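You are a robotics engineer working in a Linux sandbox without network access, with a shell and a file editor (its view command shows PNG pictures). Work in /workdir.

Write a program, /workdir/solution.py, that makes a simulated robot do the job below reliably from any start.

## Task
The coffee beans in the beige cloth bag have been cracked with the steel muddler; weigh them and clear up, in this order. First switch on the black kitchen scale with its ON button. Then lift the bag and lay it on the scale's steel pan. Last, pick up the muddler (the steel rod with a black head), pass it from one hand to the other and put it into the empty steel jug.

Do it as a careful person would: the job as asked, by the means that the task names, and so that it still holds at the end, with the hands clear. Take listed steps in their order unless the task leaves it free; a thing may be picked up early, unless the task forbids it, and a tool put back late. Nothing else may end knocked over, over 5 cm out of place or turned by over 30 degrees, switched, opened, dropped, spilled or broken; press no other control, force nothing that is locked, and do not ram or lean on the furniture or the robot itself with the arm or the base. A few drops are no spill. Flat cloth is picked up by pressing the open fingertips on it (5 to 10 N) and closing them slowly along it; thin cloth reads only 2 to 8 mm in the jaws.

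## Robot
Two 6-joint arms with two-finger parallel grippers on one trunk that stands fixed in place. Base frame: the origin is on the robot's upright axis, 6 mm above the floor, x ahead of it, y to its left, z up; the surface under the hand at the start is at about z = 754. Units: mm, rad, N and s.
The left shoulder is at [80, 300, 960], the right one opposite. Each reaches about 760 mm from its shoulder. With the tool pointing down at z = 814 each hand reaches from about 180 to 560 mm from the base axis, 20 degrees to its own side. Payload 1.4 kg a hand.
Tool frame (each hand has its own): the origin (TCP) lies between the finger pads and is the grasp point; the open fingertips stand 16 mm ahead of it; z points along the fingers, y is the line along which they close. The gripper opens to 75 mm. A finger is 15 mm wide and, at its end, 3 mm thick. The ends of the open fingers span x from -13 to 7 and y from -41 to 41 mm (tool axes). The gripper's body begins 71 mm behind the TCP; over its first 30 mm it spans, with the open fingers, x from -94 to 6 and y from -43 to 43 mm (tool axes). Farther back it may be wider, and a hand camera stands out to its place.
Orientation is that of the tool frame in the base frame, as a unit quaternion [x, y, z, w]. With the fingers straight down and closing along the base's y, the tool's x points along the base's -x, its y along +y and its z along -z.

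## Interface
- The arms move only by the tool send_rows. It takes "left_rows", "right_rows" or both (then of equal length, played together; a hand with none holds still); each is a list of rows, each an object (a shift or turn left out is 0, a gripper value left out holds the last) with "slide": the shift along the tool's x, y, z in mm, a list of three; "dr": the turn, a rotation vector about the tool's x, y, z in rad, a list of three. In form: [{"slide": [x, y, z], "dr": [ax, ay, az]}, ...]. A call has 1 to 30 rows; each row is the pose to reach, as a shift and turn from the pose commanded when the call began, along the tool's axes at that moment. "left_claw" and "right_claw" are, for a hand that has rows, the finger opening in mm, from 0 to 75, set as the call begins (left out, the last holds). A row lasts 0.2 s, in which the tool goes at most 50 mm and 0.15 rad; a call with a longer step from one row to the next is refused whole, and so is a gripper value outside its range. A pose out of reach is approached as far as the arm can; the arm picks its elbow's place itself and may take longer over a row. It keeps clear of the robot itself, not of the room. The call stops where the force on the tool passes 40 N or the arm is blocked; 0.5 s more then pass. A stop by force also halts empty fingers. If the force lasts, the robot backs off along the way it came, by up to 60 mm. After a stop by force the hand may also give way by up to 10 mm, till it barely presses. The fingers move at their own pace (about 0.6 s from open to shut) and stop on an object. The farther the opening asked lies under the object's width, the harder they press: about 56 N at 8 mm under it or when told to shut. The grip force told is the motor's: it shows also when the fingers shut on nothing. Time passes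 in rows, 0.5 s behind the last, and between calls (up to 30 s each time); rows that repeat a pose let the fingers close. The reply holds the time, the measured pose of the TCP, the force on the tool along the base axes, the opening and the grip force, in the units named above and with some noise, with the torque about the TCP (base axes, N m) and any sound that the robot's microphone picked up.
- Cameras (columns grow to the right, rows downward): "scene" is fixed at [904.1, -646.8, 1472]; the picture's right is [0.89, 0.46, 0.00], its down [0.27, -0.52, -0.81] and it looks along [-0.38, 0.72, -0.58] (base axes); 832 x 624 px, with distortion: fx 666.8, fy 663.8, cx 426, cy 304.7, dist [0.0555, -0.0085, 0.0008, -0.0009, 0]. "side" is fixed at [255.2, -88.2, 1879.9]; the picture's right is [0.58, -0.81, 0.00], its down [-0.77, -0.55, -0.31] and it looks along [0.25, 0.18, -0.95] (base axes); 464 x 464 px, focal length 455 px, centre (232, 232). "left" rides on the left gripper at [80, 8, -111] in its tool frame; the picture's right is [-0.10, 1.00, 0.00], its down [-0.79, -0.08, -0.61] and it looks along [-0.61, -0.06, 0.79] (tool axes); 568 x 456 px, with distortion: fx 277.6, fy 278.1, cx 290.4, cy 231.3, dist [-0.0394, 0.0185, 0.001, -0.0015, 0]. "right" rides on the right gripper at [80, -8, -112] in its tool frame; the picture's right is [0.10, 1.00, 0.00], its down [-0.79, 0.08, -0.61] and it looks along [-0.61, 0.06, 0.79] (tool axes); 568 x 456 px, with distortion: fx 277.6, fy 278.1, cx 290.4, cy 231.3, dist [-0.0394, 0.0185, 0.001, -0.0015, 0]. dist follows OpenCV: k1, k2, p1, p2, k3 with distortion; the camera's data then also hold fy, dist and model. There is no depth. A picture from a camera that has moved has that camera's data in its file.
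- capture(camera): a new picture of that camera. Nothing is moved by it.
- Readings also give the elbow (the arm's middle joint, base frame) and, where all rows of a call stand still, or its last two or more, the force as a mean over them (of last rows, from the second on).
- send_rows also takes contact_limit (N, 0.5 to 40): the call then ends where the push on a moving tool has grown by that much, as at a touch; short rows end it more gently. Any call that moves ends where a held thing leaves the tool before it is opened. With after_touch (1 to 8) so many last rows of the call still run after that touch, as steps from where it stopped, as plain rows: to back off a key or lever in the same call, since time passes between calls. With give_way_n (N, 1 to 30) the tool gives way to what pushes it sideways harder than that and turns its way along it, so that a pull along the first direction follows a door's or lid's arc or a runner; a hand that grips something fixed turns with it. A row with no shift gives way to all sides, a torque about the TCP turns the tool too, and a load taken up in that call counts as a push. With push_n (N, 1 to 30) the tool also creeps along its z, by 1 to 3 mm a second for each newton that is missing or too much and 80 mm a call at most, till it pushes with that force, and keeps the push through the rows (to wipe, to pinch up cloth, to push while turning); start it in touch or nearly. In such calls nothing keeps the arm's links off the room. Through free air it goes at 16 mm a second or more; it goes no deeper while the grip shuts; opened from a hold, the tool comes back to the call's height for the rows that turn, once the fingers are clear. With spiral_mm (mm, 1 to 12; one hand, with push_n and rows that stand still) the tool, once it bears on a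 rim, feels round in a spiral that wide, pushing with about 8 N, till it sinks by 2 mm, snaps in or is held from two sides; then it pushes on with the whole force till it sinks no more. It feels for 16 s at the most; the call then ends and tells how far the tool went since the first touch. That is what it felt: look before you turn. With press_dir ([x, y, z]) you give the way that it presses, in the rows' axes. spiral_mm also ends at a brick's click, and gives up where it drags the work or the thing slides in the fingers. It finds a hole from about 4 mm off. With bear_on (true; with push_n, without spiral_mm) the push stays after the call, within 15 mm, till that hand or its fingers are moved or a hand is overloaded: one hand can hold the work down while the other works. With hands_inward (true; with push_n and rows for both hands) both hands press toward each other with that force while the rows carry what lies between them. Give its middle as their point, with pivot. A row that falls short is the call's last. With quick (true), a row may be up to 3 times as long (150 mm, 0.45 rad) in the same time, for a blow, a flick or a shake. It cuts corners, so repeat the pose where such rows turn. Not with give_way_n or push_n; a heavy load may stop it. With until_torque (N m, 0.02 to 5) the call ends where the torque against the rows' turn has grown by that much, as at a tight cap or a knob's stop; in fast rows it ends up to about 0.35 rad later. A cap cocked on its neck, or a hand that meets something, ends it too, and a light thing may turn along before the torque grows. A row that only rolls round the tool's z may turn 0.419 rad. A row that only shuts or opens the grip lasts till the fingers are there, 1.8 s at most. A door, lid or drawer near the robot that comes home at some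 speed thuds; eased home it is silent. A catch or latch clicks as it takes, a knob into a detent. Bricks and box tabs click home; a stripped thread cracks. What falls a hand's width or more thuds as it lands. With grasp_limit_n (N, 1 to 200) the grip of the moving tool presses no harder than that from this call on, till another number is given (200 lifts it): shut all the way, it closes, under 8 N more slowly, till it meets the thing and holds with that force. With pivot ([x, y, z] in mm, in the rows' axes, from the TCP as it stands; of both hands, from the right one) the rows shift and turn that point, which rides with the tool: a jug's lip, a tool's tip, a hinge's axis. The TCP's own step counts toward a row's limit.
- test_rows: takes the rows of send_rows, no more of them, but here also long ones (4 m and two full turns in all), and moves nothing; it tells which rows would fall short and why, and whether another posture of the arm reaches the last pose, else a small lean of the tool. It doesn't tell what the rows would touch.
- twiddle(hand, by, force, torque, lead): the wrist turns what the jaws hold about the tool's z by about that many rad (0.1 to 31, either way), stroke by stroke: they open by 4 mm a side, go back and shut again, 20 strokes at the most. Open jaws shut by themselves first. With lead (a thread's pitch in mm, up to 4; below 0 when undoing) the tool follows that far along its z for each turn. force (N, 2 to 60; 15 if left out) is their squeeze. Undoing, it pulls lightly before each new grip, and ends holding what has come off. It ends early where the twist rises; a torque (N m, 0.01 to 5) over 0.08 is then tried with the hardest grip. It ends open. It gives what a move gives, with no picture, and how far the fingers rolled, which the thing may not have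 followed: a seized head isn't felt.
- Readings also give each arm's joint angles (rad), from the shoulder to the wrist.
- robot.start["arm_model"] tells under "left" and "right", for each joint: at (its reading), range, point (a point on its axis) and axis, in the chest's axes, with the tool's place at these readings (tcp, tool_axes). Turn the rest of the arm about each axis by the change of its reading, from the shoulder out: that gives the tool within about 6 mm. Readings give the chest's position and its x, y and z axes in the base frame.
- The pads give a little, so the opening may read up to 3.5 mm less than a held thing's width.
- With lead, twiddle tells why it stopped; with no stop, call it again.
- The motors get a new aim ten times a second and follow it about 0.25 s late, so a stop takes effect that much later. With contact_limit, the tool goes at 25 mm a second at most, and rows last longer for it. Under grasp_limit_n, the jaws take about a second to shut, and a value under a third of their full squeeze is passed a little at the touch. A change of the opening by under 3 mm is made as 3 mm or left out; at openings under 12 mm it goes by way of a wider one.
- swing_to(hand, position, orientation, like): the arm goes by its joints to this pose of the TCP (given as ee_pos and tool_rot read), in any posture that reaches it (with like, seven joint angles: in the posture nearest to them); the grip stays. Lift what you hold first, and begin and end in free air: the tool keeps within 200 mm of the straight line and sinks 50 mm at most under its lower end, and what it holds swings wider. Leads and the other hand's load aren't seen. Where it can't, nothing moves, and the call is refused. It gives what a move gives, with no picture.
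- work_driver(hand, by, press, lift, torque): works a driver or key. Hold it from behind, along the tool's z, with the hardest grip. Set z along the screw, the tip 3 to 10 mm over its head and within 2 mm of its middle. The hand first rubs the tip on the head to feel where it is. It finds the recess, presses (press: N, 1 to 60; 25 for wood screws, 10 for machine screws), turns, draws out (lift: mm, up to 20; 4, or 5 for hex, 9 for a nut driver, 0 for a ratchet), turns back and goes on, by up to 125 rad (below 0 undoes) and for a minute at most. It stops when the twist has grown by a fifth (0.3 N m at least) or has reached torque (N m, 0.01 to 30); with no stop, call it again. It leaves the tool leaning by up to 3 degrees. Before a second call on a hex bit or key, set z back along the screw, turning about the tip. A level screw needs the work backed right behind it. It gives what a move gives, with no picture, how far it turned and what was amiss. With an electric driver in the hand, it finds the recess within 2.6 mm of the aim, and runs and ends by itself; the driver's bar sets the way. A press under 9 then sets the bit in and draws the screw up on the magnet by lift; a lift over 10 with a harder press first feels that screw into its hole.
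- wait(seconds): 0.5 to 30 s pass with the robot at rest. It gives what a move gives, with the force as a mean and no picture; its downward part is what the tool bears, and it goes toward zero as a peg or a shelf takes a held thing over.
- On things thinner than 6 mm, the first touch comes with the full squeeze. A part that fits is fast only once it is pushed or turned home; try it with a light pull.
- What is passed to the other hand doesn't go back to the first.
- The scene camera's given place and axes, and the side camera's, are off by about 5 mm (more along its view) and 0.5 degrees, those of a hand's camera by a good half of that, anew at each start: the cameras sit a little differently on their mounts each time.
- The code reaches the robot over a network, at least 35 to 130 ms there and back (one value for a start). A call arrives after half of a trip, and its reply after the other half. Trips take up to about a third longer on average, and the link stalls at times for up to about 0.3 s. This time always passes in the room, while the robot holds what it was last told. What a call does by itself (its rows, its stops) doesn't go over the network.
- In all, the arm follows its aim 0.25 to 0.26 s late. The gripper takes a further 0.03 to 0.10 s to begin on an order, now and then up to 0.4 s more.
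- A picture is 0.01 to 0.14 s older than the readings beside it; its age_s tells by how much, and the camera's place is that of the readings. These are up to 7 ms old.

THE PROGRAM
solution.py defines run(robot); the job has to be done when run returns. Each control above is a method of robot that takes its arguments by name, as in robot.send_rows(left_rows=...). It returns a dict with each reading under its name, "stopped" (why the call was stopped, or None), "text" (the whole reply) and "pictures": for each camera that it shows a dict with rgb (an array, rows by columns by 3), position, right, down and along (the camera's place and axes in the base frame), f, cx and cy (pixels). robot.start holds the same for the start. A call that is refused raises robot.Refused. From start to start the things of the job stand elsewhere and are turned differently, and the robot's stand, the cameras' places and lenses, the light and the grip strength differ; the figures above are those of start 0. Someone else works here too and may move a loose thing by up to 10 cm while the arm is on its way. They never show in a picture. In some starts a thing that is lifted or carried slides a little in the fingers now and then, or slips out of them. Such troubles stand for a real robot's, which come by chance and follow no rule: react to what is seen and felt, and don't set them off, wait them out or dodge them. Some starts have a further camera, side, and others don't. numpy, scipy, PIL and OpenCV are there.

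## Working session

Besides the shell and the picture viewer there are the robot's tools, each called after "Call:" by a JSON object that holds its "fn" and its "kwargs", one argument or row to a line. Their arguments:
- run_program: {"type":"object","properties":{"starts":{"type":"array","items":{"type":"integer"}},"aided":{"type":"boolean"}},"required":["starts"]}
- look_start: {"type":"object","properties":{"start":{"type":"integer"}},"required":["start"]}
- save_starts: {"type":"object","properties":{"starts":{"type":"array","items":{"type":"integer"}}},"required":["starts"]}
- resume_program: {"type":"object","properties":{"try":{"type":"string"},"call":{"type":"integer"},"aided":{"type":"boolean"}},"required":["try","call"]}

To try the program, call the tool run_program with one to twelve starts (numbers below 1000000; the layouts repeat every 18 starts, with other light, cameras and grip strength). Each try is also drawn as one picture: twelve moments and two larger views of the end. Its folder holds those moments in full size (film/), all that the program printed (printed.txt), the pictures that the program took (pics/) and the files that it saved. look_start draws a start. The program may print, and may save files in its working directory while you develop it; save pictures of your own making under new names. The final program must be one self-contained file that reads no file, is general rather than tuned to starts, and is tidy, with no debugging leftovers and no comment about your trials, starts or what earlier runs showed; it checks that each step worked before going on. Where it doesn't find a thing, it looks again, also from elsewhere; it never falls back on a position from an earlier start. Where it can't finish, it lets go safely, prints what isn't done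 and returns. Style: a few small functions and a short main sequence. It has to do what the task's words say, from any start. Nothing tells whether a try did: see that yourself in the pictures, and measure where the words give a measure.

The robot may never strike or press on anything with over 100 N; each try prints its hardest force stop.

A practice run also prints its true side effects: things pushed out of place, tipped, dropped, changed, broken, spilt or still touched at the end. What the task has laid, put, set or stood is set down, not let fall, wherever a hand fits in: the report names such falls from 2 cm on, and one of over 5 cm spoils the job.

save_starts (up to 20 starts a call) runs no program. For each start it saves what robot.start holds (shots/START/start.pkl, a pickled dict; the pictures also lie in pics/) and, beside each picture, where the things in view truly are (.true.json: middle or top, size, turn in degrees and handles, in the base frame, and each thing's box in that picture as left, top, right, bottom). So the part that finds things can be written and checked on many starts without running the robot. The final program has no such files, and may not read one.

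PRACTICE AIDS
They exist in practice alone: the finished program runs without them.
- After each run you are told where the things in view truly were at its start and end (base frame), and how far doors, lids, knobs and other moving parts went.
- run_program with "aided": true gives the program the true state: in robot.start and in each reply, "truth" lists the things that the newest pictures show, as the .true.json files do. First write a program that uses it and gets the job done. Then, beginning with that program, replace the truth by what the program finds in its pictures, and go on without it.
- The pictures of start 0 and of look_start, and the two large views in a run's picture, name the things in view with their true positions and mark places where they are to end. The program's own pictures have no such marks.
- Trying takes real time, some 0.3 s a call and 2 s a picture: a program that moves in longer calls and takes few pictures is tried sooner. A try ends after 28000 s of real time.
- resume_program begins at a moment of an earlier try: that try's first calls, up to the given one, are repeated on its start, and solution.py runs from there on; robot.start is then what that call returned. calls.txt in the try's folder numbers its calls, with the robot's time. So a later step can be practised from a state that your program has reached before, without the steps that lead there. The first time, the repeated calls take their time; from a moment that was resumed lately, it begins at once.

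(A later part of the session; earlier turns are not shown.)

Call:
{"fn": "run_program", "kwargs": {
  "starts": [54,56,60,61,68,69,70,71,72,73,78,80],
  "aided": true
}}

```text
start 54: the program ran to its end; ended at 352 s after 208 calls; force stops 0; side effects: none; picture: runs/023_start54/film.png
truly, at the start (base frame, mm): power button middle [351.0, 51.0, 771.0], slid to -0.0 (shut 0.0, open 1.0); cloth bag middle [816.0, 273.0, 785.0]; scale pan top [460.0, 6.0, 778.0], turned -88.0 degrees; steel muddler middle [563.0, -230.0, 767.0], turned -88.0 degrees; steel milk jug middle [484.0, 242.0, 809.0], turned -28.0 degrees; tare button middle [354.0, -45.0, 771.0], slid to -0.0 (shut 0.0, open 1.0); kitchen scale middle [430.0, 5.0, 766.0], turned -88.0 degrees; grey plastic tub middle [676.0, -499.0, 815.0], turned -88.0 degrees; drawstring middle [740.0, 339.0, 762.0]; dish rack middle [719.0, -562.0, 827.0], turned -88.0 degrees; long steel spoon middle [781.0, -482.0, 822.0], turned -88.0 degrees; blue-handled spoon middle [800.0, -444.0, 842.0], turned 92.0 degrees; steel drain tray middle [721.0, -576.0, 762.0], turned -88.0 degrees
truly, at the end (base frame, mm): power button middle [351.0, 51.0, 771.0], slid to -0.0 (shut 0.0, open 1.0); cloth bag middle [460.0, 18.0, 795.0]; scale pan top [460.0, 6.0, 778.0], turned -88.0 degrees; steel muddler middle [444.0, 255.0, 864.0], turned -93.0 degrees; steel milk jug middle [483.0, 243.0, 809.0], turned -28.0 degrees; tall glass middle [346.0, -738.0, 829.0], turned -88.0 degrees; drawstring middle [386.0, 62.0, 779.0]; tare button middle [354.0, -45.0, 771.0], slid to -0.0 (shut 0.0, open 1.0)
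truly, parts that move: power button slides from 0 (shut) to 1 (open) mm: -0 at the start, -0 to 1.2 on the way, -0 at the end; tare button slides from 0 (shut) to 1 (open) mm: -0 at the start, -0 to -0 on the way, -0 at the end; wire clasp turns from 0 (shut) to 100 (open) degrees: -0 at the start, -0 to -0 on the way, -0 at the end; swing stopper turns from 0 (shut) to 110 (open) degrees: 0 at the start, 0 to 0 on the way, 0 at the end; whisk turns from 0 (shut) to 360 (open) degrees: 0.1 at the start, 0.1 to 0.1 on the way, 0.1 at the end
Done.

start 56: the program ran to its end; ended at 359 s after 202 calls; force stops 0; side effects: none; picture: runs/023_start56/film.png
truly, at the start (base frame, mm): power button middle [227.0, -178.0, 770.0], slid to -0.0 (shut 0.0, open 1.0); cloth bag middle [695.0, -394.0, 784.0]; scale pan top [263.0, -291.0, 777.0], turned -138.0 degrees; steel muddler middle [147.0, -521.0, 766.0], turned -138.0 degrees; steel milk jug middle [474.0, -133.0, 808.0], turned 8.0 degrees; kitchen scale middle [243.0, -268.0, 765.0], turned -138.0 degrees; tare button middle [156.0, -242.0, 770.0], slid to -0.0 (shut 0.0, open 1.0); drawstring middle [697.0, -294.0, 761.0]; clear plastic cup middle [456.0, -615.0, 803.0], turned -118.0 degrees; round wooden board middle [669.0, -443.0, 766.0], turned -138.0 degrees; filter plate middle [439.0, -735.0, 875.0], turned -138.0 degrees; coffee drip filter middle [439.0, -735.0, 919.0], turned -138.0 degrees; measuring jug middle [431.0, -717.0, 812.0], turned 112.0 degrees; filter lid middle [439.0, -735.0, 975.0], turned -138.0 degrees
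truly, at the end (base frame, mm): power button middle [227.0, -178.0, 770.0], slid to -0.0 (shut 0.0, open 1.0); cloth bag middle [269.0, -298.0, 790.0]; scale pan top [263.0, -291.0, 777.0], turned -138.0 degrees; steel muddler middle [444.0, -119.0, 863.0], turned -124.0 degrees; steel milk jug middle [474.0, -133.0, 808.0], turned 8.0 degrees; kitchen scale middle [243.0, -268.0, 765.0], turned -138.0 degrees; drawstring middle [367.0, -294.0, 760.0]; tare button middle [156.0, -242.0, 770.0], slid to -0.0 (shut 0.0, open 1.0); clear plastic cup middle [456.0, -615.0, 803.0], turned -118.0 degrees; filter lid middle [439.0, -735.0, 975.0], turned -138.0 degrees; coffee drip filter middle [439.0, -735.0, 919.0], turned -138.0 degrees; filter plate middle [439.0, -735.0, 875.0], turned -138.0 degrees; measuring jug middle [431.0, -717.0, 812.0], turned 112.0 degrees
truly, parts that move: power button slides from 0 (shut) to 1 (open) mm: -0 at the start, -0 to 1.2 on the way, -0 at the end; tare button slides from 0 (shut) to 1 (open) mm: -0 at the start, -0 to -0 on the way, -0 at the end; swing stopper turns from 0 (shut) to 110 (open) degrees: 0 at the start, 0 to 0 on the way, 0 at the end; frother button slides from 0 (shut) to 1 (open) mm: -0 at the start, -0 to -0 on the way, -0 at the end; wire clasp turns from 0 (shut) to 100 (open) degrees: -0 at the start, -0 to -0 on the way, -0 at the end
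Done.

start 60: the program ran to its end; ended at 1114 s after 529 calls; force stops 0; side effects: none; picture: runs/023_start60/film.png
truly, at the start (base frame, mm): power button middle [279.0, -149.0, 782.0], slid to -0.0 (shut 0.0, open 1.0); cloth bag middle [734.0, -390.0, 796.0]; scale pan top [308.0, -263.0, 789.0], turned -142.0 degrees; steel muddler middle [180.0, -487.0, 778.0], turned -142.0 degrees; steel milk jug middle [426.0, -89.0, 820.0], turned 98.0 degrees; kitchen scale middle [290.0, -239.0, 777.0], turned -142.0 degrees; tare button middle [204.0, -208.0, 782.0], slid to -0.0 (shut 0.0, open 1.0); clear plastic cup middle [484.0, -598.0, 815.0], turned -122.0 degrees; round wooden board middle [705.0, -437.0, 778.0], turned -142.0 degrees; drawstring middle [742.0, -290.0, 773.0]; filter plate middle [459.0, -717.0, 887.0], turned -142.0 degrees; measuring jug middle [453.0, -698.0, 824.0], turned 108.0 degrees; coffee drip filter middle [459.0, -717.0, 931.0], turned -142.0 degrees; filter lid middle [459.0, -717.0, 987.0], turned -142.0 degrees
truly, at the end (base frame, mm): cloth bag middle [307.0, -254.0, 804.0]; scale pan top [308.0, -263.0, 789.0], turned -142.0 degrees; steel muddler middle [180.0, -487.0, 778.0], turned -142.0 degrees; steel milk jug middle [426.0, -89.0, 820.0], turned 98.0 degrees
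truly, parts that move: power button slides from 0 (shut) to 1 (open) mm: -0 at the start, -0 to 1.2 on the way, -0 at the end; tare button slides from 0 (shut) to 1 (open) mm: -0 at the start, -0 to -0 on the way, -0 at the end; wire clasp turns from 0 (shut) to 100 (open) degrees: -0 at the start, -0 to -0 on the way, -0 at the end; swing stopper turns from 0 (shut) to 110 (open) degrees: 0 at the start, 0 to 0 on the way, 0 at the end; whisk turns from 0 (shut) to 360 (open) degrees: 0.1 at the start, 0.1 to 0.1 on the way, 0.1 at the end
put_away: the muddler is not between the fingers
put_away: the muddler is not to be seen
put_away: the muddler is not to be seen
put_away: the muddler is not to be seen
put_away: the muddler is not to be seen
put_away: the muddler is not to be seen
put_away: the muddler is not to be seen
Not done: pass the muddler over and put it into the jug

start 61: the program ran to its end; ended at 313 s after 186 calls; force stops 0; side effects: none; picture: runs/023_start61/film.png
truly, at the start (base frame, mm): power button middle [335.0, 29.0, 771.0], slid to -0.0 (shut 0.0, open 1.0); cloth bag middle [820.0, 204.0, 785.0]; scale pan top [440.0, -26.0, 778.0], turned -94.0 degrees; steel muddler middle [518.0, -272.0, 767.0], turned -94.0 degrees; steel milk jug middle [372.0, 179.0, 809.0], turned -20.0 degrees; tare button middle [329.0, -67.0, 771.0], slid to -0.0 (shut 0.0, open 1.0); kitchen scale middle [410.0, -24.0, 766.0], turned -94.0 degrees; grey plastic tub middle [603.0, -550.0, 815.0], turned -94.0 degrees; drawstring middle [751.0, 277.0, 762.0]; long steel spoon middle [709.0, -544.0, 822.0], turned -94.0 degrees; blue-handled spoon middle [732.0, -508.0, 842.0], turned 86.0 degrees; dish rack middle [640.0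, -618.0, 827.0], turned -94.0 degrees; steel drain tray middle [641.0, -632.0, 762.0], turned -94.0 degrees; green plastic spoon middle [761.0, -507.0, 831.0], turned 86.0 degrees
truly, at the end (base frame, mm): power button middle [335.0, 29.0, 771.0], slid to -0.0 (shut 0.0, open 1.0); cloth bag middle [440.0, -21.0, 796.0]; scale pan top [440.0, -26.0, 778.0], turned -94.0 degrees; steel muddler middle [330.0, 190.0, 864.0], turned -106.0 degrees; steel milk jug middle [372.0, 179.0, 809.0], turned -20.0 degrees; tall glass middle [251.0, -755.0, 829.0], turned -94.0 degrees; tare button middle [329.0, -67.0, 771.0], slid to -0.0 (shut 0.0, open 1.0); grey plastic tub middle [603.0, -550.0, 815.0], turned -94.0 degrees
truly, parts that move: power button slides from 0 (shut) to 1 (open) mm: -0 at the start, -0 to 1.2 on the way, -0 at the end; tare button slides from 0 (shut) to 1 (open) mm: -0 at the start, -0 to -0 on the way, -0 at the end; wire clasp turns from 0 (shut) to 100 (open) degrees: -0 at the start, -0 to -0 on the way, -0 at the end; swing stopper turns from 0 (shut) to 110 (open) degrees: 0 at the start, 0 to 0 on the way, 0 at the end; frother button slides from 0 (shut) to 1 (open) mm: -0 at the start, -0 to -0 on the way, -0 at the end; whisk turns from 0 (shut) to 360 (open) degrees: 0.1 at the start, 0.1 to 0.1 on the way, 0.1 at the end
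Done.

start 68: the program ran to its end; ended at 338 s after 210 calls; force stops 0; side effects: none; picture: runs/023_start68/film.png
truly, at the start (base frame, mm): power button middle [337.0, 106.0, 777.0], slid to -0.0 (shut 0.0, open 1.0); cloth bag middle [782.0, 367.0, 791.0]; scale pan top [450.0, 72.0, 784.0], turned -83.0 degrees; steel muddler middle [573.0, -155.0, 773.0], turned -83.0 degrees; steel milk jug middle [385.0, 270.0, 815.0], turned -119.0 degrees; kitchen scale middle [420.0, 68.0, 772.0], turned -83.0 degrees; tare button middle [348.0, 11.0, 777.0], slid to -0.0 (shut 0.0, open 1.0); grey plastic tub middle [707.0, -413.0, 821.0], turned -83.0 degrees; drawstring middle [700.0, 426.0, 768.0]; dish rack middle [756.0, -473.0, 833.0], turned -83.0 degrees; long steel spoon middle [810.0, -388.0, 828.0], turned -83.0 degrees; steel drain tray middle [759.0, -487.0, 768.0], turned -83.0 degrees; blue-handled spoon middle [826.0, -349.0, 848.0], turned 97.0 degrees; round wooden board middle [806.0, 317.0, 773.0], turned -83.0 degrees
truly, at the end (base frame, mm): power button middle [337.0, 106.0, 777.0], slid to -0.0 (shut 0.0, open 1.0); cloth bag middle [453.0, 74.0, 801.0]; scale pan top [450.0, 72.0, 784.0], turned -83.0 degrees; steel muddler middle [372.0, 284.0, 869.0], turned -85.0 degrees; steel milk jug middle [385.0, 270.0, 815.0], turned -119.0 degrees; tall glass middle [399.0, -680.0, 835.0], turned -83.0 degrees; drawstring middle [370.0, 117.0, 785.0]; kitchen scale middle [420.0, 68.0, 772.0], turned -83.0 degrees
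truly, parts that move: power button slides from 0 (shut) to 1 (open) mm: -0 at the start, -0 to 1.2 on the way, -0 at the end; tare button slides from 0 (shut) to 1 (open) mm: -0 at the start, -0 to -0 on the way, -0 at the end; wire clasp turns from 0 (shut) to 100 (open) degrees: -0 at the start, -0 to -0 on the way, -0 at the end; swing stopper turns from 0 (shut) to 110 (open) degrees: 0 at the start, 0 to 0 on the way, 0 at the end; whisk turns from 0 (shut) to 360 (open) degrees: 0.1 at the start, 0.1 to 0.1 on the way, 0.1 at the end
Done.

start 69: the program ran to its end; ended at 341 s after 218 calls; force stops 0; side effects: none; picture: runs/023_start69/film.png
truly, at the start (base frame, mm): power button middle [340.0, -122.0, 775.0], slid to -0.0 (shut 0.0, open 1.0); cloth bag middle [829.0, -285.0, 789.0]; scale pan top [388.0, -230.0, 782.0], turned -132.0 degrees; steel muddler middle [297.0, -471.0, 771.0], turned -132.0 degrees; steel milk jug middle [541.0, 16.0, 813.0], turned -172.0 degrees; kitchen scale middle [366.0, -210.0, 770.0], turned -132.0 degrees; tare button middle [276.0, -193.0, 775.0], slid to -0.0 (shut 0.0, open 1.0); clear plastic cup middle [615.0, -531.0, 807.0], turned -112.0 degrees; filter plate middle [611.0, -652.0, 880.0], turned -132.0 degrees; coffee drip filter middle [611.0, -652.0, 923.0], turned -132.0 degrees; measuring jug middle [602.0, -635.0, 817.0], turned 118.0 degrees; filter lid middle [611.0, -652.0, 980.0], turned -132.0 degrees; round wooden board middle [808.0, -337.0, 771.0], turned -132.0 degrees
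truly, at the end (base frame, mm): cloth bag middle [382.0, -217.0, 796.0]; scale pan top [388.0, -230.0, 782.0], turned -132.0 degrees; steel muddler middle [541.0, 29.0, 867.0], turned -99.0 degrees; steel milk jug middle [541.0, 16.0, 813.0], turned -172.0 degrees; tare button middle [276.0, -193.0, 775.0], slid to -0.0 (shut 0.0, open 1.0); kitchen scale middle [366.0, -210.0, 770.0], turned -132.0 degrees; drawstring middle [313.0, -155.0, 782.0]; grey plastic tub middle [191.0, -742.0, 819.0], turned -132.0 degrees; blue-handled spoon middle [319.0, -789.0, 846.0], turned 48.0 degrees; clear plastic cup middle [615.0, -531.0, 807.0], turned -112.0 degrees; filter lid middle [611.0, -652.0, 980.0], turned -132.0 degrees
truly, parts that move: power button slides from 0 (shut) to 1 (open) mm: -0 at the start, -0 to 1.2 on the way, -0 at the end; tare button slides from 0 (shut) to 1 (open) mm: -0 at the start, -0 to -0 on the way, -0 at the end; wire clasp turns from 0 (shut) to 100 (open) degrees: -0 at the start, -0 to -0 on the way, -0 at the end; swing stopper turns from 0 (shut) to 110 (open) degrees: 0 at the start, 0 to 0 on the way, 0 at the end; frother button slides from 0 (shut) to 1 (open) mm: -0 at the start, -0 to -0 on the way, -0 at the end
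Done.

start 70: the program ran to its end; ended at 364 s after 211 calls; force stops 0; side effects: none; picture: runs/023_start70/film.png
truly, at the start (base frame, mm): power button middle [274.0, -199.0, 783.0], slid to -0.0 (shut 0.0, open 1.0); cloth bag middle [750.0, -396.0, 797.0]; scale pan top [314.0, -310.0, 790.0], turned -136.0 degrees; steel muddler middle [207.0, -545.0, 779.0], turned -136.0 degrees; steel milk jug middle [606.0, -56.0, 821.0], turned -169.0 degrees; kitchen scale middle [293.0, -288.0, 778.0], turned -136.0 degrees; tare button middle [205.0, -265.0, 783.0], slid to -0.0 (shut 0.0, open 1.0); clear plastic cup middle [520.0, -627.0, 816.0], turned -116.0 degrees; drawstring middle [748.0, -296.0, 774.0]; round wooden board middle [725.0, -446.0, 779.0], turned -136.0 degrees
truly, at the end (base frame, mm): power button middle [274.0, -199.0, 783.0], slid to -0.0 (shut 0.0, open 1.0); cloth bag middle [320.0, -311.0, 804.0]; scale pan top [314.0, -310.0, 790.0], turned -136.0 degrees; steel muddler middle [605.0, -46.0, 875.0], turned -114.0 degrees; steel milk jug middle [606.0, -56.0, 821.0], turned -169.0 degrees; kitchen scale middle [293.0, -288.0, 778.0], turned -136.0 degrees; tare button middle [205.0, -265.0, 783.0], slid to -0.0 (shut 0.0, open 1.0); drawstring middle [396.0, -272.0, 781.0]; clear plastic cup middle [520.0, -627.0, 816.0], turned -116.0 degrees; filter lid middle [507.0, -747.0, 988.0], turned -136.0 degrees; coffee drip filter middle [507.0, -747.0, 932.0], turned -136.0 degrees; filter plate middle [507.0, -747.0, 888.0], turned -136.0 degrees
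truly, parts that move: power button slides from 0 (shut) to 1 (open) mm: -0 at the start, -0 to 1.2 on the way, -0 at the end; tare button slides from 0 (shut) to 1 (open) mm: -0 at the start, -0 to -0 on the way, -0 at the end; wire clasp turns from 0 (shut) to 100 (open) degrees: -0 at the start, -0 to -0 on the way, -0 at the end; swing stopper turns from 0 (shut) to 110 (open) degrees: 0 at the start, 0 to 0 on the way, 0 at the end; frother button slides from 0 (shut) to 1 (open) mm: -0 at the start, -0 to -0 on the way, -0 at the end
Done.

start 71: the program ran to its end; ended at 350 s after 199 calls; force stops 0; side effects: none; picture: runs/023_start71/film.png
truly, at the start (base frame, mm): power button middle [372.0, 77.0, 784.0], slid to -0.0 (shut 0.0, open 1.0); cloth bag middle [815.0, 339.0, 798.0]; scale pan top [485.0, 42.0, 791.0], turned -83.0 degrees; steel muddler middle [608.0, -184.0, 780.0], turned -83.0 degrees; steel milk jug middle [515.0, 240.0, 822.0], turned -74.0 degrees; kitchen scale middle [455.0, 39.0, 779.0], turned -83.0 degrees; tare button middle [383.0, -18.0, 784.0], slid to -0.0 (shut 0.0, open 1.0); drawstring middle [734.0, 398.0, 775.0]; grey plastic tub middle [743.0, -442.0, 828.0], turned -83.0 degrees; dish rack middle [792.0, -501.0, 840.0], turned -83.0 degrees
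truly, at the end (base frame, mm): power button middle [372.0, 77.0, 784.0], slid to -0.0 (shut 0.0, open 1.0); cloth bag middle [482.0, 41.0, 808.0]; scale pan top [485.0, 42.0, 791.0], turned -83.0 degrees; steel muddler middle [489.0, 254.0, 877.0], turned -85.0 degrees; steel milk jug middle [515.0, 240.0, 822.0], turned -74.0 degrees; tall glass middle [435.0, -709.0, 842.0], turned -83.0 degrees; drawstring middle [421.0, 81.0, 798.0]; tare button middle [383.0, -18.0, 784.0], slid to -0.0 (shut 0.0, open 1.0)
truly, parts that move: power button slides from 0 (shut) to 1 (open) mm: -0 at the start, -0 to 1.2 on the way, -0 at the end; tare button slides from 0 (shut) to 1 (open) mm: -0 at the start, -0 to -0 on the way, -0 at the end; wire clasp turns from 0 (shut) to 100 (open) degrees: -0 at the start, -0 to -0 on the way, -0 at the end; swing stopper turns from 0 (shut) to 110 (open) degrees: 0 at the start, 0 to 0 on the way, 0 at the end; whisk turns from 0 (shut) to 360 (open) degrees: 0.1 at the start, 0.1 to 0.1 on the way, 0.1 at the end
Done.

start 72: the program ran to its end; ended at 382 s after 232 calls; force stops 0; side effects: none; picture: runs/023_start72/film.png
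truly, at the start (base frame, mm): power button middle [351.0, 51.0, 771.0], slid to -0.0 (shut 0.0, open 1.0); cloth bag middle [816.0, 273.0, 785.0]; scale pan top [460.0, 6.0, 778.0], turned -88.0 degrees; steel muddler middle [563.0, -230.0, 767.0], turned -88.0 degrees; steel milk jug middle [484.0, 242.0, 809.0], turned -28.0 degrees; tare button middle [354.0, -45.0, 771.0], slid to -0.0 (shut 0.0, open 1.0); kitchen scale middle [430.0, 5.0, 766.0], turned -88.0 degrees; grey plastic tub middle [676.0, -499.0, 815.0], turned -88.0 degrees; dish rack middle [719.0, -562.0, 827.0], turned -88.0 degrees; long steel spoon middle [781.0, -482.0, 822.0], turned -88.0 degrees; blue-handled spoon middle [800.0, -444.0, 842.0], turned 92.0 degrees; steel drain tray middle [721.0, -576.0, 762.0], turned -88.0 degrees
truly, at the end (base frame, mm): power button middle [351.0, 51.0, 771.0], slid to -0.0 (shut 0.0, open 1.0); cloth bag middle [451.0, 6.0, 795.0]; scale pan top [460.0, 6.0, 778.0], turned -88.0 degrees; steel muddler middle [444.0, 264.0, 861.0], turned -90.0 degrees; steel milk jug middle [483.0, 242.0, 809.0], turned -29.0 degrees; tall glass middle [346.0, -738.0, 829.0], turned -88.0 degrees; drawstring middle [386.0, 61.0, 780.0]; tare button middle [354.0, -45.0, 771.0], slid to -0.0 (shut 0.0, open 1.0)
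truly, parts that move: power button slides from 0 (shut) to 1 (open) mm: -0 at the start, -0 to 1.2 on the way, -0 at the end; tare button slides from 0 (shut) to 1 (open) mm: -0 at the start, -0 to -0 on the way, -0 at the end; wire clasp turns from 0 (shut) to 100 (open) degrees: -0 at the start, -0 to -0 on the way, -0 at the end; swing stopper turns from 0 (shut) to 110 (open) degrees: 0 at the start, 0 to 0 on the way, 0 at the end; whisk turns from 0 (shut) to 360 (open) degrees: 0.1 at the start, 0.1 to 0.1 on the way, 0.1 at the end
weigh_bag: the bag did not come up
Done.

start 73: the program ran to its end; ended at 362 s after 218 calls; force stops 0; side effects: none; picture: runs/023_start73/film.png
truly, at the start (base frame, mm): power button middle [274.0, -172.0, 767.0], slid to -0.0 (shut 0.0, open 1.0); cloth bag middle [740.0, 47.0, 781.0]; scale pan top [383.0, -217.0, 775.0], turned -88.0 degrees; steel muddler middle [484.0, -454.0, 763.0], turned -88.0 degrees; steel milk jug middle [360.0, 173.0, 806.0], turned -161.0 degrees; kitchen scale middle [353.0, -218.0, 763.0], turned -88.0 degrees; tare button middle [276.0, -268.0, 767.0], slid to -0.0 (shut 0.0, open 1.0); milk frother middle [694.0, 358.0, 773.0], turned -66.0 degrees; frother button middle [709.0, 360.0, 786.0], slid to -0.0 (shut 0.0, open 1.0); drawstring middle [665.0, 113.0, 758.0]; clear plastic cup middle [756.0, -278.0, 800.0], turned -68.0 degrees; phone middle [726.0, 443.0, 788.0], turned -38.0 degrees; brown pot lid middle [697.0, 590.0, 817.0], turned -48.0 degrees; small brown pot middle [700.0, 600.0, 790.0], turned -88.0 degrees; sealed cup sleeve middle [777.0, 507.0, 933.0], turned -88.0 degrees; steel saucer middle [700.0, 586.0, 764.0], turned -88.0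 degrees
truly, at the end (base frame, mm): power button middle [274.0, -172.0, 767.0], slid to -0.0 (shut 0.0, open 1.0); cloth bag middle [394.0, -210.0, 793.0]; scale pan top [383.0, -217.0, 775.0], turned -88.0 degrees; steel muddler middle [357.0, 184.0, 859.0], turned -105.0 degrees; steel milk jug middle [360.0, 173.0, 806.0], turned -161.0 degrees; tare button middle [276.0, -268.0, 767.0], slid to -0.0 (shut 0.0, open 1.0); kitchen scale middle [353.0, -218.0, 763.0], turned -88.0 degrees; drawstring middle [398.0, -127.0, 759.0]
truly, parts that move: power button slides from 0 (shut) to 1 (open) mm: -0 at the start, -0 to 1.2 on the way, -0 at the end; tare button slides from 0 (shut) to 1 (open) mm: -0 at the start, -0 to -0 on the way, -0 at the end; frother button slides from 0 (shut) to 1 (open) mm: -0 at the start, -0 to -0 on the way, -0 at the end; swing stopper turns from 0 (shut) to 110 (open) degrees: 0 at the start, 0 to 0 on the way, 0 at the end; wire clasp turns from 0 (shut) to 100 (open) degrees: -0 at the start, -0 to -0 on the way, -0 at the end
Done.

start 78: the program ran to its end; ended at 1096 s after 515 calls; force stops 2, the hardest at 43 N; side effects: none; picture: runs/023_start78/film.png
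truly, at the start (base frame, mm): power button middle [279.0, -149.0, 782.0], slid to -0.0 (shut 0.0, open 1.0); cloth bag middle [734.0, -390.0, 796.0]; scale pan top [308.0, -263.0, 789.0], turned -142.0 degrees; steel muddler middle [180.0, -487.0, 778.0], turned -142.0 degrees; steel milk jug middle [426.0, -89.0, 820.0], turned 98.0 degrees; kitchen scale middle [290.0, -239.0, 777.0], turned -142.0 degrees; tare button middle [204.0, -208.0, 782.0], slid to -0.0 (shut 0.0, open 1.0); clear plastic cup middle [484.0, -598.0, 815.0], turned -122.0 degrees; drawstring middle [742.0, -290.0, 773.0]; round wooden board middle [705.0, -437.0, 778.0], turned -142.0 degrees; measuring jug middle [453.0, -698.0, 824.0], turned 108.0 degrees; filter plate middle [459.0, -717.0, 887.0], turned -142.0 degrees; coffee drip filter middle [459.0, -717.0, 931.0], turned -142.0 degrees; filter lid middle [459.0, -717.0, 987.0], turned -142.0 degrees
truly, at the end (base frame, mm): cloth bag middle [295.0, -240.0, 804.0]; scale pan top [308.0, -263.0, 789.0], turned -142.0 degrees; steel muddler middle [174.0, -485.0, 778.0], turned 158.0 degrees; steel milk jug middle [426.0, -89.0, 820.0], turned 98.0 degrees; kitchen scale middle [290.0, -239.0, 777.0], turned -142.0 degrees; drawstring middle [228.0, -203.0, 788.0]; tare button middle [204.0, -208.0, 782.0], slid to -0.0 (shut 0.0, open 1.0); clear plastic cup middle [484.0, -598.0, 815.0], turned -122.0 degrees; measuring jug middle [453.0, -698.0, 824.0], turned 108.0 degrees; filter lid middle [465.0, -752.0, 987.0], turned -151.0 degrees; filter plate middle [465.0, -742.0, 887.0], turned -147.0 degrees; coffee drip filter middle [466.0, -749.0, 931.0], turned -147.0 degrees; blue-handled spoon middle [148.0, -804.0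, 853.0], turned 38.0 degrees; grey plastic tub middle [31.0, -736.0, 826.0], turned -142.0 degrees
truly, parts that move: power button slides from 0 (shut) to 1 (open) mm: -0 at the start, -0 to 1.2 on the way, -0 at the end; tare button slides from 0 (shut) to 1 (open) mm: -0 at the start, -0 to -0 on the way, -0 at the end; wire clasp turns from 0 (shut) to 100 (open) degrees: -0 at the start, -0 to -0 on the way, -0 at the end; swing stopper turns from 0 (shut) to 110 (open) degrees: 0 at the start, 0 to 0 on the way, 0 at the end
put_away: the muddler is not between the fingers
put_away: the muddler is not to be seen
put_away: the muddler is not to be seen
put_away: the muddler is not to be seen
put_away: the muddler is not to be seen
put_away: stopped in row 16 (right hand): the force on the tool passed its limit at 42 N (the readings are from after the stop); the commanded pose is now the measured one
put_away: stopped in row 8 (right hand): the force on the tool passed its limit at 43 N (the readings are from after the stop); the commanded pose is now the measured one
Not done: pass the muddler over and put it into the jug

start 80: the program ran to its end; ended at 335 s after 190 calls; force stops 0; side effects: none; picture: runs/023_start80/film.png
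truly, at the start (base frame, mm): power button middle [188.0, 334.0, 782.0], slid to -0.0 (shut 0.0, open 1.0); cloth bag middle [408.0, 799.0, 795.0]; scale pan top [301.0, 368.0, 789.0], turned -49.0 degrees; steel muddler middle [530.0, 250.0, 777.0], turned -49.0 degrees; steel milk jug middle [78.0, 577.0, 820.0], turned -143.0 degrees; kitchen scale middle [278.0, 349.0, 777.0], turned -49.0 degrees; tall glass middle [681.0, -282.0, 840.0], turned -49.0 degrees; clear plastic cup middle [627.0, 559.0, 814.0], turned -29.0 degrees; filter plate middle [747.0, 540.0, 887.0], turned -49.0 degrees; measuring jug middle [729.0, 533.0, 824.0], turned -159.0 degrees; coffee drip filter middle [747.0, 540.0, 930.0], turned -49.0 degrees; filter lid middle [747.0, 540.0, 987.0], turned -49.0 degrees; grey plastic tub middle [786.0, 112.0, 826.0], turned -49.0 degrees
truly, at the end (base frame, mm): power button middle [188.0, 334.0, 782.0], slid to -0.0 (shut 0.0, open 1.0); cloth bag middle [301.0, 375.0, 805.0]; scale pan top [301.0, 368.0, 789.0], turned -49.0 degrees; steel muddler middle [89.0, 566.0, 874.0], turned 13.0 degrees; steel milk jug middle [78.0, 576.0, 820.0], turned -143.0 degrees; drawstring middle [311.0, 436.0, 795.0]; kitchen scale middle [278.0, 349.0, 777.0], turned -49.0 degrees; tare button middle [251.0, 261.0, 782.0], slid to -0.0 (shut 0.0, open 1.0)
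truly, parts that move: power button slides from 0 (shut) to 1 (open) mm: -0 at the start, -0 to 1.2 on the way, -0 at the end; tare button slides from 0 (shut) to 1 (open) mm: -0 at the start, -0 to -0 on the way, -0 at the end; wire clasp turns from 0 (shut) to 100 (open) degrees: -0 at the start, -0 to -0 on the way, -0 at the end; swing stopper turns from 0 (shut) to 110 (open) degrees: 0 at the start, 0 to 0 on the way, 0 at the end; frother button slides from 0 (shut) to 1 (open) mm: -0 at the start, -0 to -0 on the way, -0 at the end; whisk turns from 0 (shut) to 360 (open) degrees: 0.1 at the start, 0.1 to 0.1 on the way, 0.1 at the end
Done.
```

```bash
cd /workdir && ls && ls dev
```

```text
__pycache__
dev
out
pics
runs
shots
solution.py
start0
acc.py
bagev.py
bagv.py
calls.py
crops.py
devtail.py
e1.py
e2.py
e3.py
e4.py
e5.py
ed.py
ev.py
ev2.py
ev3.py
ev4.py
final.py
fric.py
g1.py
g10.py
g11.py
g12.py
g13.py
g14.py
g15.py
g2.py
g3.py
g4.py
g5.py
g6.py
g7.py
g8.py
g9.py
geo.py
ident.py
ident2.py
ident3.py
ident4.py
ident5.py
ident6.py
ident7.py
inhand.py
kin.py
lab.py
lay.py
mk.sh
mkdata.py
mock.py
montage.py
off.py
old
ov1.py
ov2.py
p1_kin.py
p2_rig.py
p3_fit.py
p4_find.py
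p5_plan.py
p6_look.py
p7_steps.py
refit.py
rel.py
scalefit.py
sh.py
sh2.py
sheet.py
sk.py
sk2.py
stiff.py
t1.py
t2.py
t3.py
t4.py
t5.py
t6.py
tilt.py
tr.py
x0.py
x1.py
x2.py
x3.py
x4.py
x5.py
x6.py
x7.py
x8.py
x8a.py
xr.py
zoom.py
```

```bash
cd /workdir && cat runs/023_start60/notes.txt | head -150; echo ------; cat runs/023_start60/printed.txt
```

```text
6 hints scale [0.86, 312.15, -256.0] [0.64, 962.48, -367.43] [0.62, 775.58, 424.38] [0.6, 202.59, -70.08] [0.92, 309.94, -258.23] [0.87, 300.33, -268.73] [0.59, -263.59, -457.96] [0.44, 181.97, -776.82]
6 plan 1.33 2290 [-1.12, 0.66, 0.72, 1.42, 0.19, 0.97]
8 measure scale left 0.86 [317.54, -251.3, 758.0, 5.45]
8 fit left 1.0 1.61
8 plan 0.78 3847 [-1.25, 0.59, 0.86, 1.34, -0.04, 1.45]
10 fit left 0.97 2.82
10 plan 1.01 3703 [-1.07, 0.67, 0.7, 1.41, 0.01, -1.43]
13 fit left 0.98 2.55
13 plan 1.37 3200 [-1.06, 0.18, 1.7, 0.3, 0.06, -1.47]
15 fit left 0.81 1.88
15 plan 1.39 3342 [-1.27, 0.16, 1.76, 0.25, -0.12, 1.4]
18 fit left 1.0 2.02
20 plan 0.55 3943 [0.33, -0.28, 1.76, 1.5, -0.0, 0.04]
22 fit right 0.96 2.9
22 plan 0.8 3536 [0.61, -0.65, 2.05, 1.18, 0.2, -1.31]
24 fit right 0.82 0.58
24 plan 0.98 2310 [0.44, -0.18, 1.69, 1.31, 0.23, 1.49]
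27 fit right 0.8 1.47
27 plan 1.29 4064 [0.25, 0.35, 1.22, 1.59, 0.03, -1.12]
29 fit right 0.94 1.01
31 fit scene 0.91 1.34
32 fit side 0.88 1.07
36 hints jug [0.48, 1000.9, -62.59] [0.48, 1326.06, -288.74] [0.45, 936.66, -169.35] [0.43, 904.86, -181.7] [0.43, 247.07, -471.48] [0.43, 163.99, -793.87] [0.38, 663.04, -675.51] [0.38, 797.03, -314.39]
36 plan 1.0 3678 [0.24, -0.44, 1.56, 1.48, -0.07, 1.44]
38 hints jug [0.4, 591.47, 133.85]
39 plan 0.96 3940 [-0.23, -0.2, 1.57, 1.58, 0.05, -0.02]
41 hints jug [0.52, 427.47, -109.2]
41 plan 0.7 3847 [0.34, 0.05, 1.41, 1.29, -0.02, 1.29]
43 measure jug right 0.7 [428.37, -107.98, 765.25, 1.68]
43 plan 0.71 3703 [0.69, 0.02, 1.46, 1.27, 0.1, -1.39]
45 measure jug right 0.82 [427.14, -105.38, 765.25, 1.71]
50 hints muddler [0.99, 104.16, -406.31] [0.94, 131.57, -392.54] [0.89, 323.99, -630.28] [0.89, 71.94, -331.6] [0.69, 468.5, -224.79] [0.66, 409.84, 66.12] [0.65, 433.44, -231.84] [0.65, 137.63, -839.09]
50 plan 1.37 5410 [-0.92, -0.39, 1.87, 1.48, -0.01, -1.45]
52 measure muddler right 0.79 [107.14, -410.77, 765.25, 5.43]
52 plan 1.49 2505 [-1.19, 0.07, 1.48, 1.38, 0.09, 1.66]
55 measure muddler right 0.76 [114.79, -410.26, 765.25, 5.39]
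60 hints bag [0.61, 707.1, -412.52] [0.53, 735.13, -430.92] [0.39, 982.16, -297.35] [0.37, 1100.87, -271.1] [0.82, 709.41, -413.89] [0.4, 94.32, -796.31] [0.37, 147.54, -752.96] [0.34, 719.19, -334.97]
60 plan 2.59 3544 [-0.08, 0.34, 0.87, 1.32, 0.06, -1.56]
62 measure bag right 0.82 [705.5, -410.54, 794.25, 5.41]
63 plan 1.88 3755 [-0.03, -0.38, 1.89, 1.27, -0.1, -0.93]
65 measure scale right 0.93 [307.1, -259.36, 765.25, 5.39]
65 fit right 1.0 0.4
65 display 0.02
65 plan 0.06 352 [0.73, 0.23, 2.09, 0.63, 0.04, -0.47]
67 hover scale scene 0.9 [4.73, -0.05, 0.0, -0.0]
68 hover scale side 0.86 [3.32, -5.78, 0.0, -0.01]
70 hover scale right 0.4 [2.87, 6.14, 0.0, -0.01]
74 hover scale scene 0.89 [4.81, 0.07, -0.0, 0.0]
75 hover scale side 0.96 [-5.33, 1.55, -0.0, -0.09]
77 hover scale right 0.34 [-5.27, -4.01, -0.0, -0.15]
79 plan 1.89 3755 [-0.02, -0.38, 1.88, 1.27, -0.1, -0.93]
81 measure scale right 0.93 [307.0, -260.18, 765.23, 5.39]
81 fit right 0.96 0.34
81 display 0.85
81 plan 2.33 3541 [-0.03, 0.46, 0.99, 1.1, 0.08, -1.52]
83 measure bag right 0.82 [706.18, -412.0, 794.26, 5.41]
83 off pan [-367.25, -237.16, -29.0]
84 plan 0.46 465 [-0.14, 1.14, 0.61, 0.6, 0.05, -0.08]
86 hover bag scene 0.61 [1.17, -0.2, -0.0, 0.02]
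87 hover bag side 0.59 [1.54, -0.92, 0.0, -0.03]
89 hover bag right 0.44 [2.36, -0.32, 0.0, 0.03]
103 hover bag scene 0.46 [-26.34, 9.29, 0.0, -2.61]
104 hover bag side 0.45 [3.81, -1.32, -0.0, 0.02]
106 hover bag right 0.4 [2.35, -1.26, 0.0, -0.03]
108 pinch [[-9.73, 11.27, 13.92]] 1.2
110 beyond [4.25, 3.99, 3.71]
110 plan 0.24 181 [-0.18, -0.16, 2.49, 0.4, -0.57, -1.02]
110 carry 267.4
112 beyond [4.13, 3.87, 3.59]
113 hover scale scene 0.86 [0.76, -3.06, -0.0, -0.08]
114 hover scale side 0.41 [119.51, -65.7, 0.0, -3.05]
116 hover scale right 0.47 [3.99, 7.11, 0.0, 0.02]
126 hover scale scene 0.5 [130.4, -39.08, -0.0, 0.16]
127 hover scale side 0.54 [-7.1, -1.04, 0.0, -0.04]
129 hover scale right 0.36 [-3.34, 1.03, -0.0, -0.02]
134 beyond [4.52, 4.41, 4.09]
135 plan 1.75 3755 [-0.18, -0.32, 1.77, 1.33, -0.08, -0.91]
137 measure bag right 0.9 [318.54, -278.71, 794.26, 0.39]
137 off pan [-1.84, -7.23, -29.0]
137 plan 1.11 5578 [-0.81, -0.03, 1.57, 1.6, 0.06, -1.35]
139 measure muddler right 0.78 [106.34, -408.78, 765.26, 5.43]
139 plan 1.49 2505 [-1.19, 0.07, 1.49, 1.38, 0.09, 1.66]
142 measure muddler right 0.78 [112.94, -410.28, 765.26, 5.4]
143 plan 0.86 3847 [-0.96, 0.56, 0.75, 1.47, -0.07, 1.37]
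145 measure jug left 0.74 [428.51, -109.83, 765.26, 1.7]
146 plan 1.11 5578 [-0.8, -0.03, 1.58, 1.6, 0.06, -1.35]
148 measure muddler right 0.79 [106.41, -408.97, 765.26, 5.43]
148 plan 1.49 2505 [-1.19, 0.07, 1.49, 1.38, 0.09, 1.66]
151 measure muddler right 0.75 [111.3, -410.2, 765.26, 5.41]
152 plan 3.75 368 [-0.99, 0.47, 2.02, 0.98, 0.09, -0.19]
154 hover muddler scene 0.66 [-4.37, 2.86, 0.0, 0.03]
155 hover muddler side 0.47 [15.2, -8.19, -0.0, -0.07]
157 hover muddler right 0.5 [-1.09, -4.41, -0.0, 0.05]
172 hover muddler scene 0.71 [-4.18, 2.94, -0.0, 0.02]
173 hover muddler side 0.59 [16.83, -11.74, -0.0, -0.06]
175 hover muddler right 0.42 [-128.95, 71.54, -0.0, -4.81]
182 TROUBLE the muddler is not between the fingers
182 plan 1.11 5578 [-0.8, -0.04, 1.58, 1.6, 0.06, -1.35]
184 measure muddler right 0.75 [107.47, -414.14, 765.26, 5.46]
184 plan 1.49 2650 [-1.12, 0.02, 1.52, 1.6, 0.04, 1.22]
186 measure muddler right 0.43 [199.66, -536.89, 765.26, 2.14]
186 plan 2.76 5242 [-1.13, -0.69, 2.08, 1.41, -0.15, -1.65]
188 measure muddler right 0.42 [9.23, -682.06, 765.26, 5.52]
193 hints muddler [0.99, 114.15, -399.52] [0.98, 97.24, -415.88] [0.9, 71.87, -331.67] [0.89, 323.71, -629.55] [0.69, 469.08, -224.86] [0.68, 390.4, 64.29] [0.65, 434.57, -231.59] [0.64, 452.66, -338.6]
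193 plan 3.15 5603 [-1.05, 0.4, 1.16, 1.58, 0.07, -1.1]
195 measure muddler right 0.41 [75.15, -576.72, 765.26, 3.94]
195 plan 6.5 6923 [-0.87, -0.22, 1.77, 1.44, -0.07, -1.83]
197 measure muddler right 0.44 [254.38, -607.73, 765.26, 2.14]
197 plan 1.67 1859 [-0.34, -0.48, 2.1, 1.08, 0.71, -0.66]
199 measure muddler right 0.48 [62.82, -693.3, 765.26, 3.69]
200 plan 1.0 3678 [0.24, -0.44, 1.56, 1.48, -0.07, 1.44]
202 hints muddler [0.64, 744.06, 67.62]
203 plan 4.15 3523 [0.41, 0.3, 0.99, 1.05, 0.09, 1.48]
205 measure muddler right 0.23 [535.13, 6.72, 765.26, 3.95]
205 plan 1.22 5641 [-0.24, 0.22, 1.41, 1.52, 0.05, 0.02]
207 hints muddler [0.85, 299.2, -576.2]
207 plan 3.05 1259 [-1.67, 0.05, 1.65, 1.63, 0.0, 0.14]
209 measure muddler right 0.45 [74.04, -865.38, 765.26, 4.37]
210 plan 1.01 3937 [-0.73, -0.07, 1.71, 1.35, -0.03, -0.03]
212 hints muddler [0.67, 515.07, -274.52]
213 plan 0.94 3922 [0.46, 0.43, 1.03, 1.49, 0.04, -0.5]
215 measure muddler right 0.17 [219.95, -71.61, 765.26, 2.93]
215 plan 1.02 3536 [0.77, -0.45, 1.56, 1.44, 0.06, -1.52]
217 hints muddler [0.53, -176.15, -190.08]
218 plan 1.01 3678 [1.2, -0.46, 1.56, 1.48, -0.1, 1.42]
220 hints muddler [0.48, -74.16, 476.62]
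221 plan 1.73 3504 [-1.6, -0.81, 2.31, 0.86, -0.16, 1.18]
223 hints muddler [0.43, 223.86, -129.14]
224 plan 0.99 3510 [0.26, 0.14, 1.25, 0.99, -0.06, 1.47]
226 hints muddler [0.61, 990.55, 368.36]
227 plan 1.61 5356 [-0.48, 0.62, 0.67, 1.51, -0.17, 0.82]
229 hints muddler [0.32, 173.67, -74.49]
230 plan 0.99 3510 [-0.71, 0.14, 1.25, 0.99, -0.03, 1.47]
232 hints muddler [0.75, 422.24, -270.55]
232 plan 1.13 3706 [-0.79, 0.55, 0.95, 1.28, 0.01, -1.43]
234 measure muddler left 0.38 [481.49, -57.56, 765.26, 5.07]
235 plan 1.32 3535 [0.76, -0.09, 1.57, 1.06, 0.06, -1.53]
237 hints muddler [0.52, 82.22, 437.2]
238 plan 1.0 3510 [1.25, 0.12, 1.26, 0.99, -0.08, 1.46]
240 hints muddler [0.45, 503.94, 1246.47]
241 plan 1.71 5166 [-1.24, 0.5, 0.57, 1.5, -0.16, 0.57]
243 hints muddler [0.0, -239.5, -1288.89]
243 TROUBLE the muddler is not to be seen
243 plan 3.12 2169 [-0.96, -0.57, 2.01, 1.15, 0.3, 1.82]
245 measure muddler right 0.37 [187.26, -216.99, 765.26, 1.61]
245 plan 3.35 3874 [-0.76, -0.38, 1.88, 1.46, 0.09, -1.36]
248 measure muddler right 0.42 [-45.85, -295.83, 765.26, 3.39]
253 hints muddler [0.99, 113.65, -400.59] [0.97, 97.88, -415.63] [0.89, 323.84, -630.49] [0.87, 79.83, -340.58] [0.97, 92.54, -404.73] [0.97, 116.16, -397.26] [0.95, 99.43, -417.84] [0.94, 302.0, -671.55]
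253 plan 3.59 2673 [-1.24, 0.39, 1.17, 1.58, 0.04, 1.61]
255 measure muddler right 0.41 [139.35, -368.86, 765.26, 5.43]
------
put_away: the muddler is not between the fingers
put_away: the muddler is not to be seen
put_away: the muddler is not to be seen
put_away: the muddler is not to be seen
put_away: the muddler is not to be seen
put_away: the muddler is not to be seen
put_away: the muddler is not to be seen
Not done: pass the muddler over and put it into the jug
```

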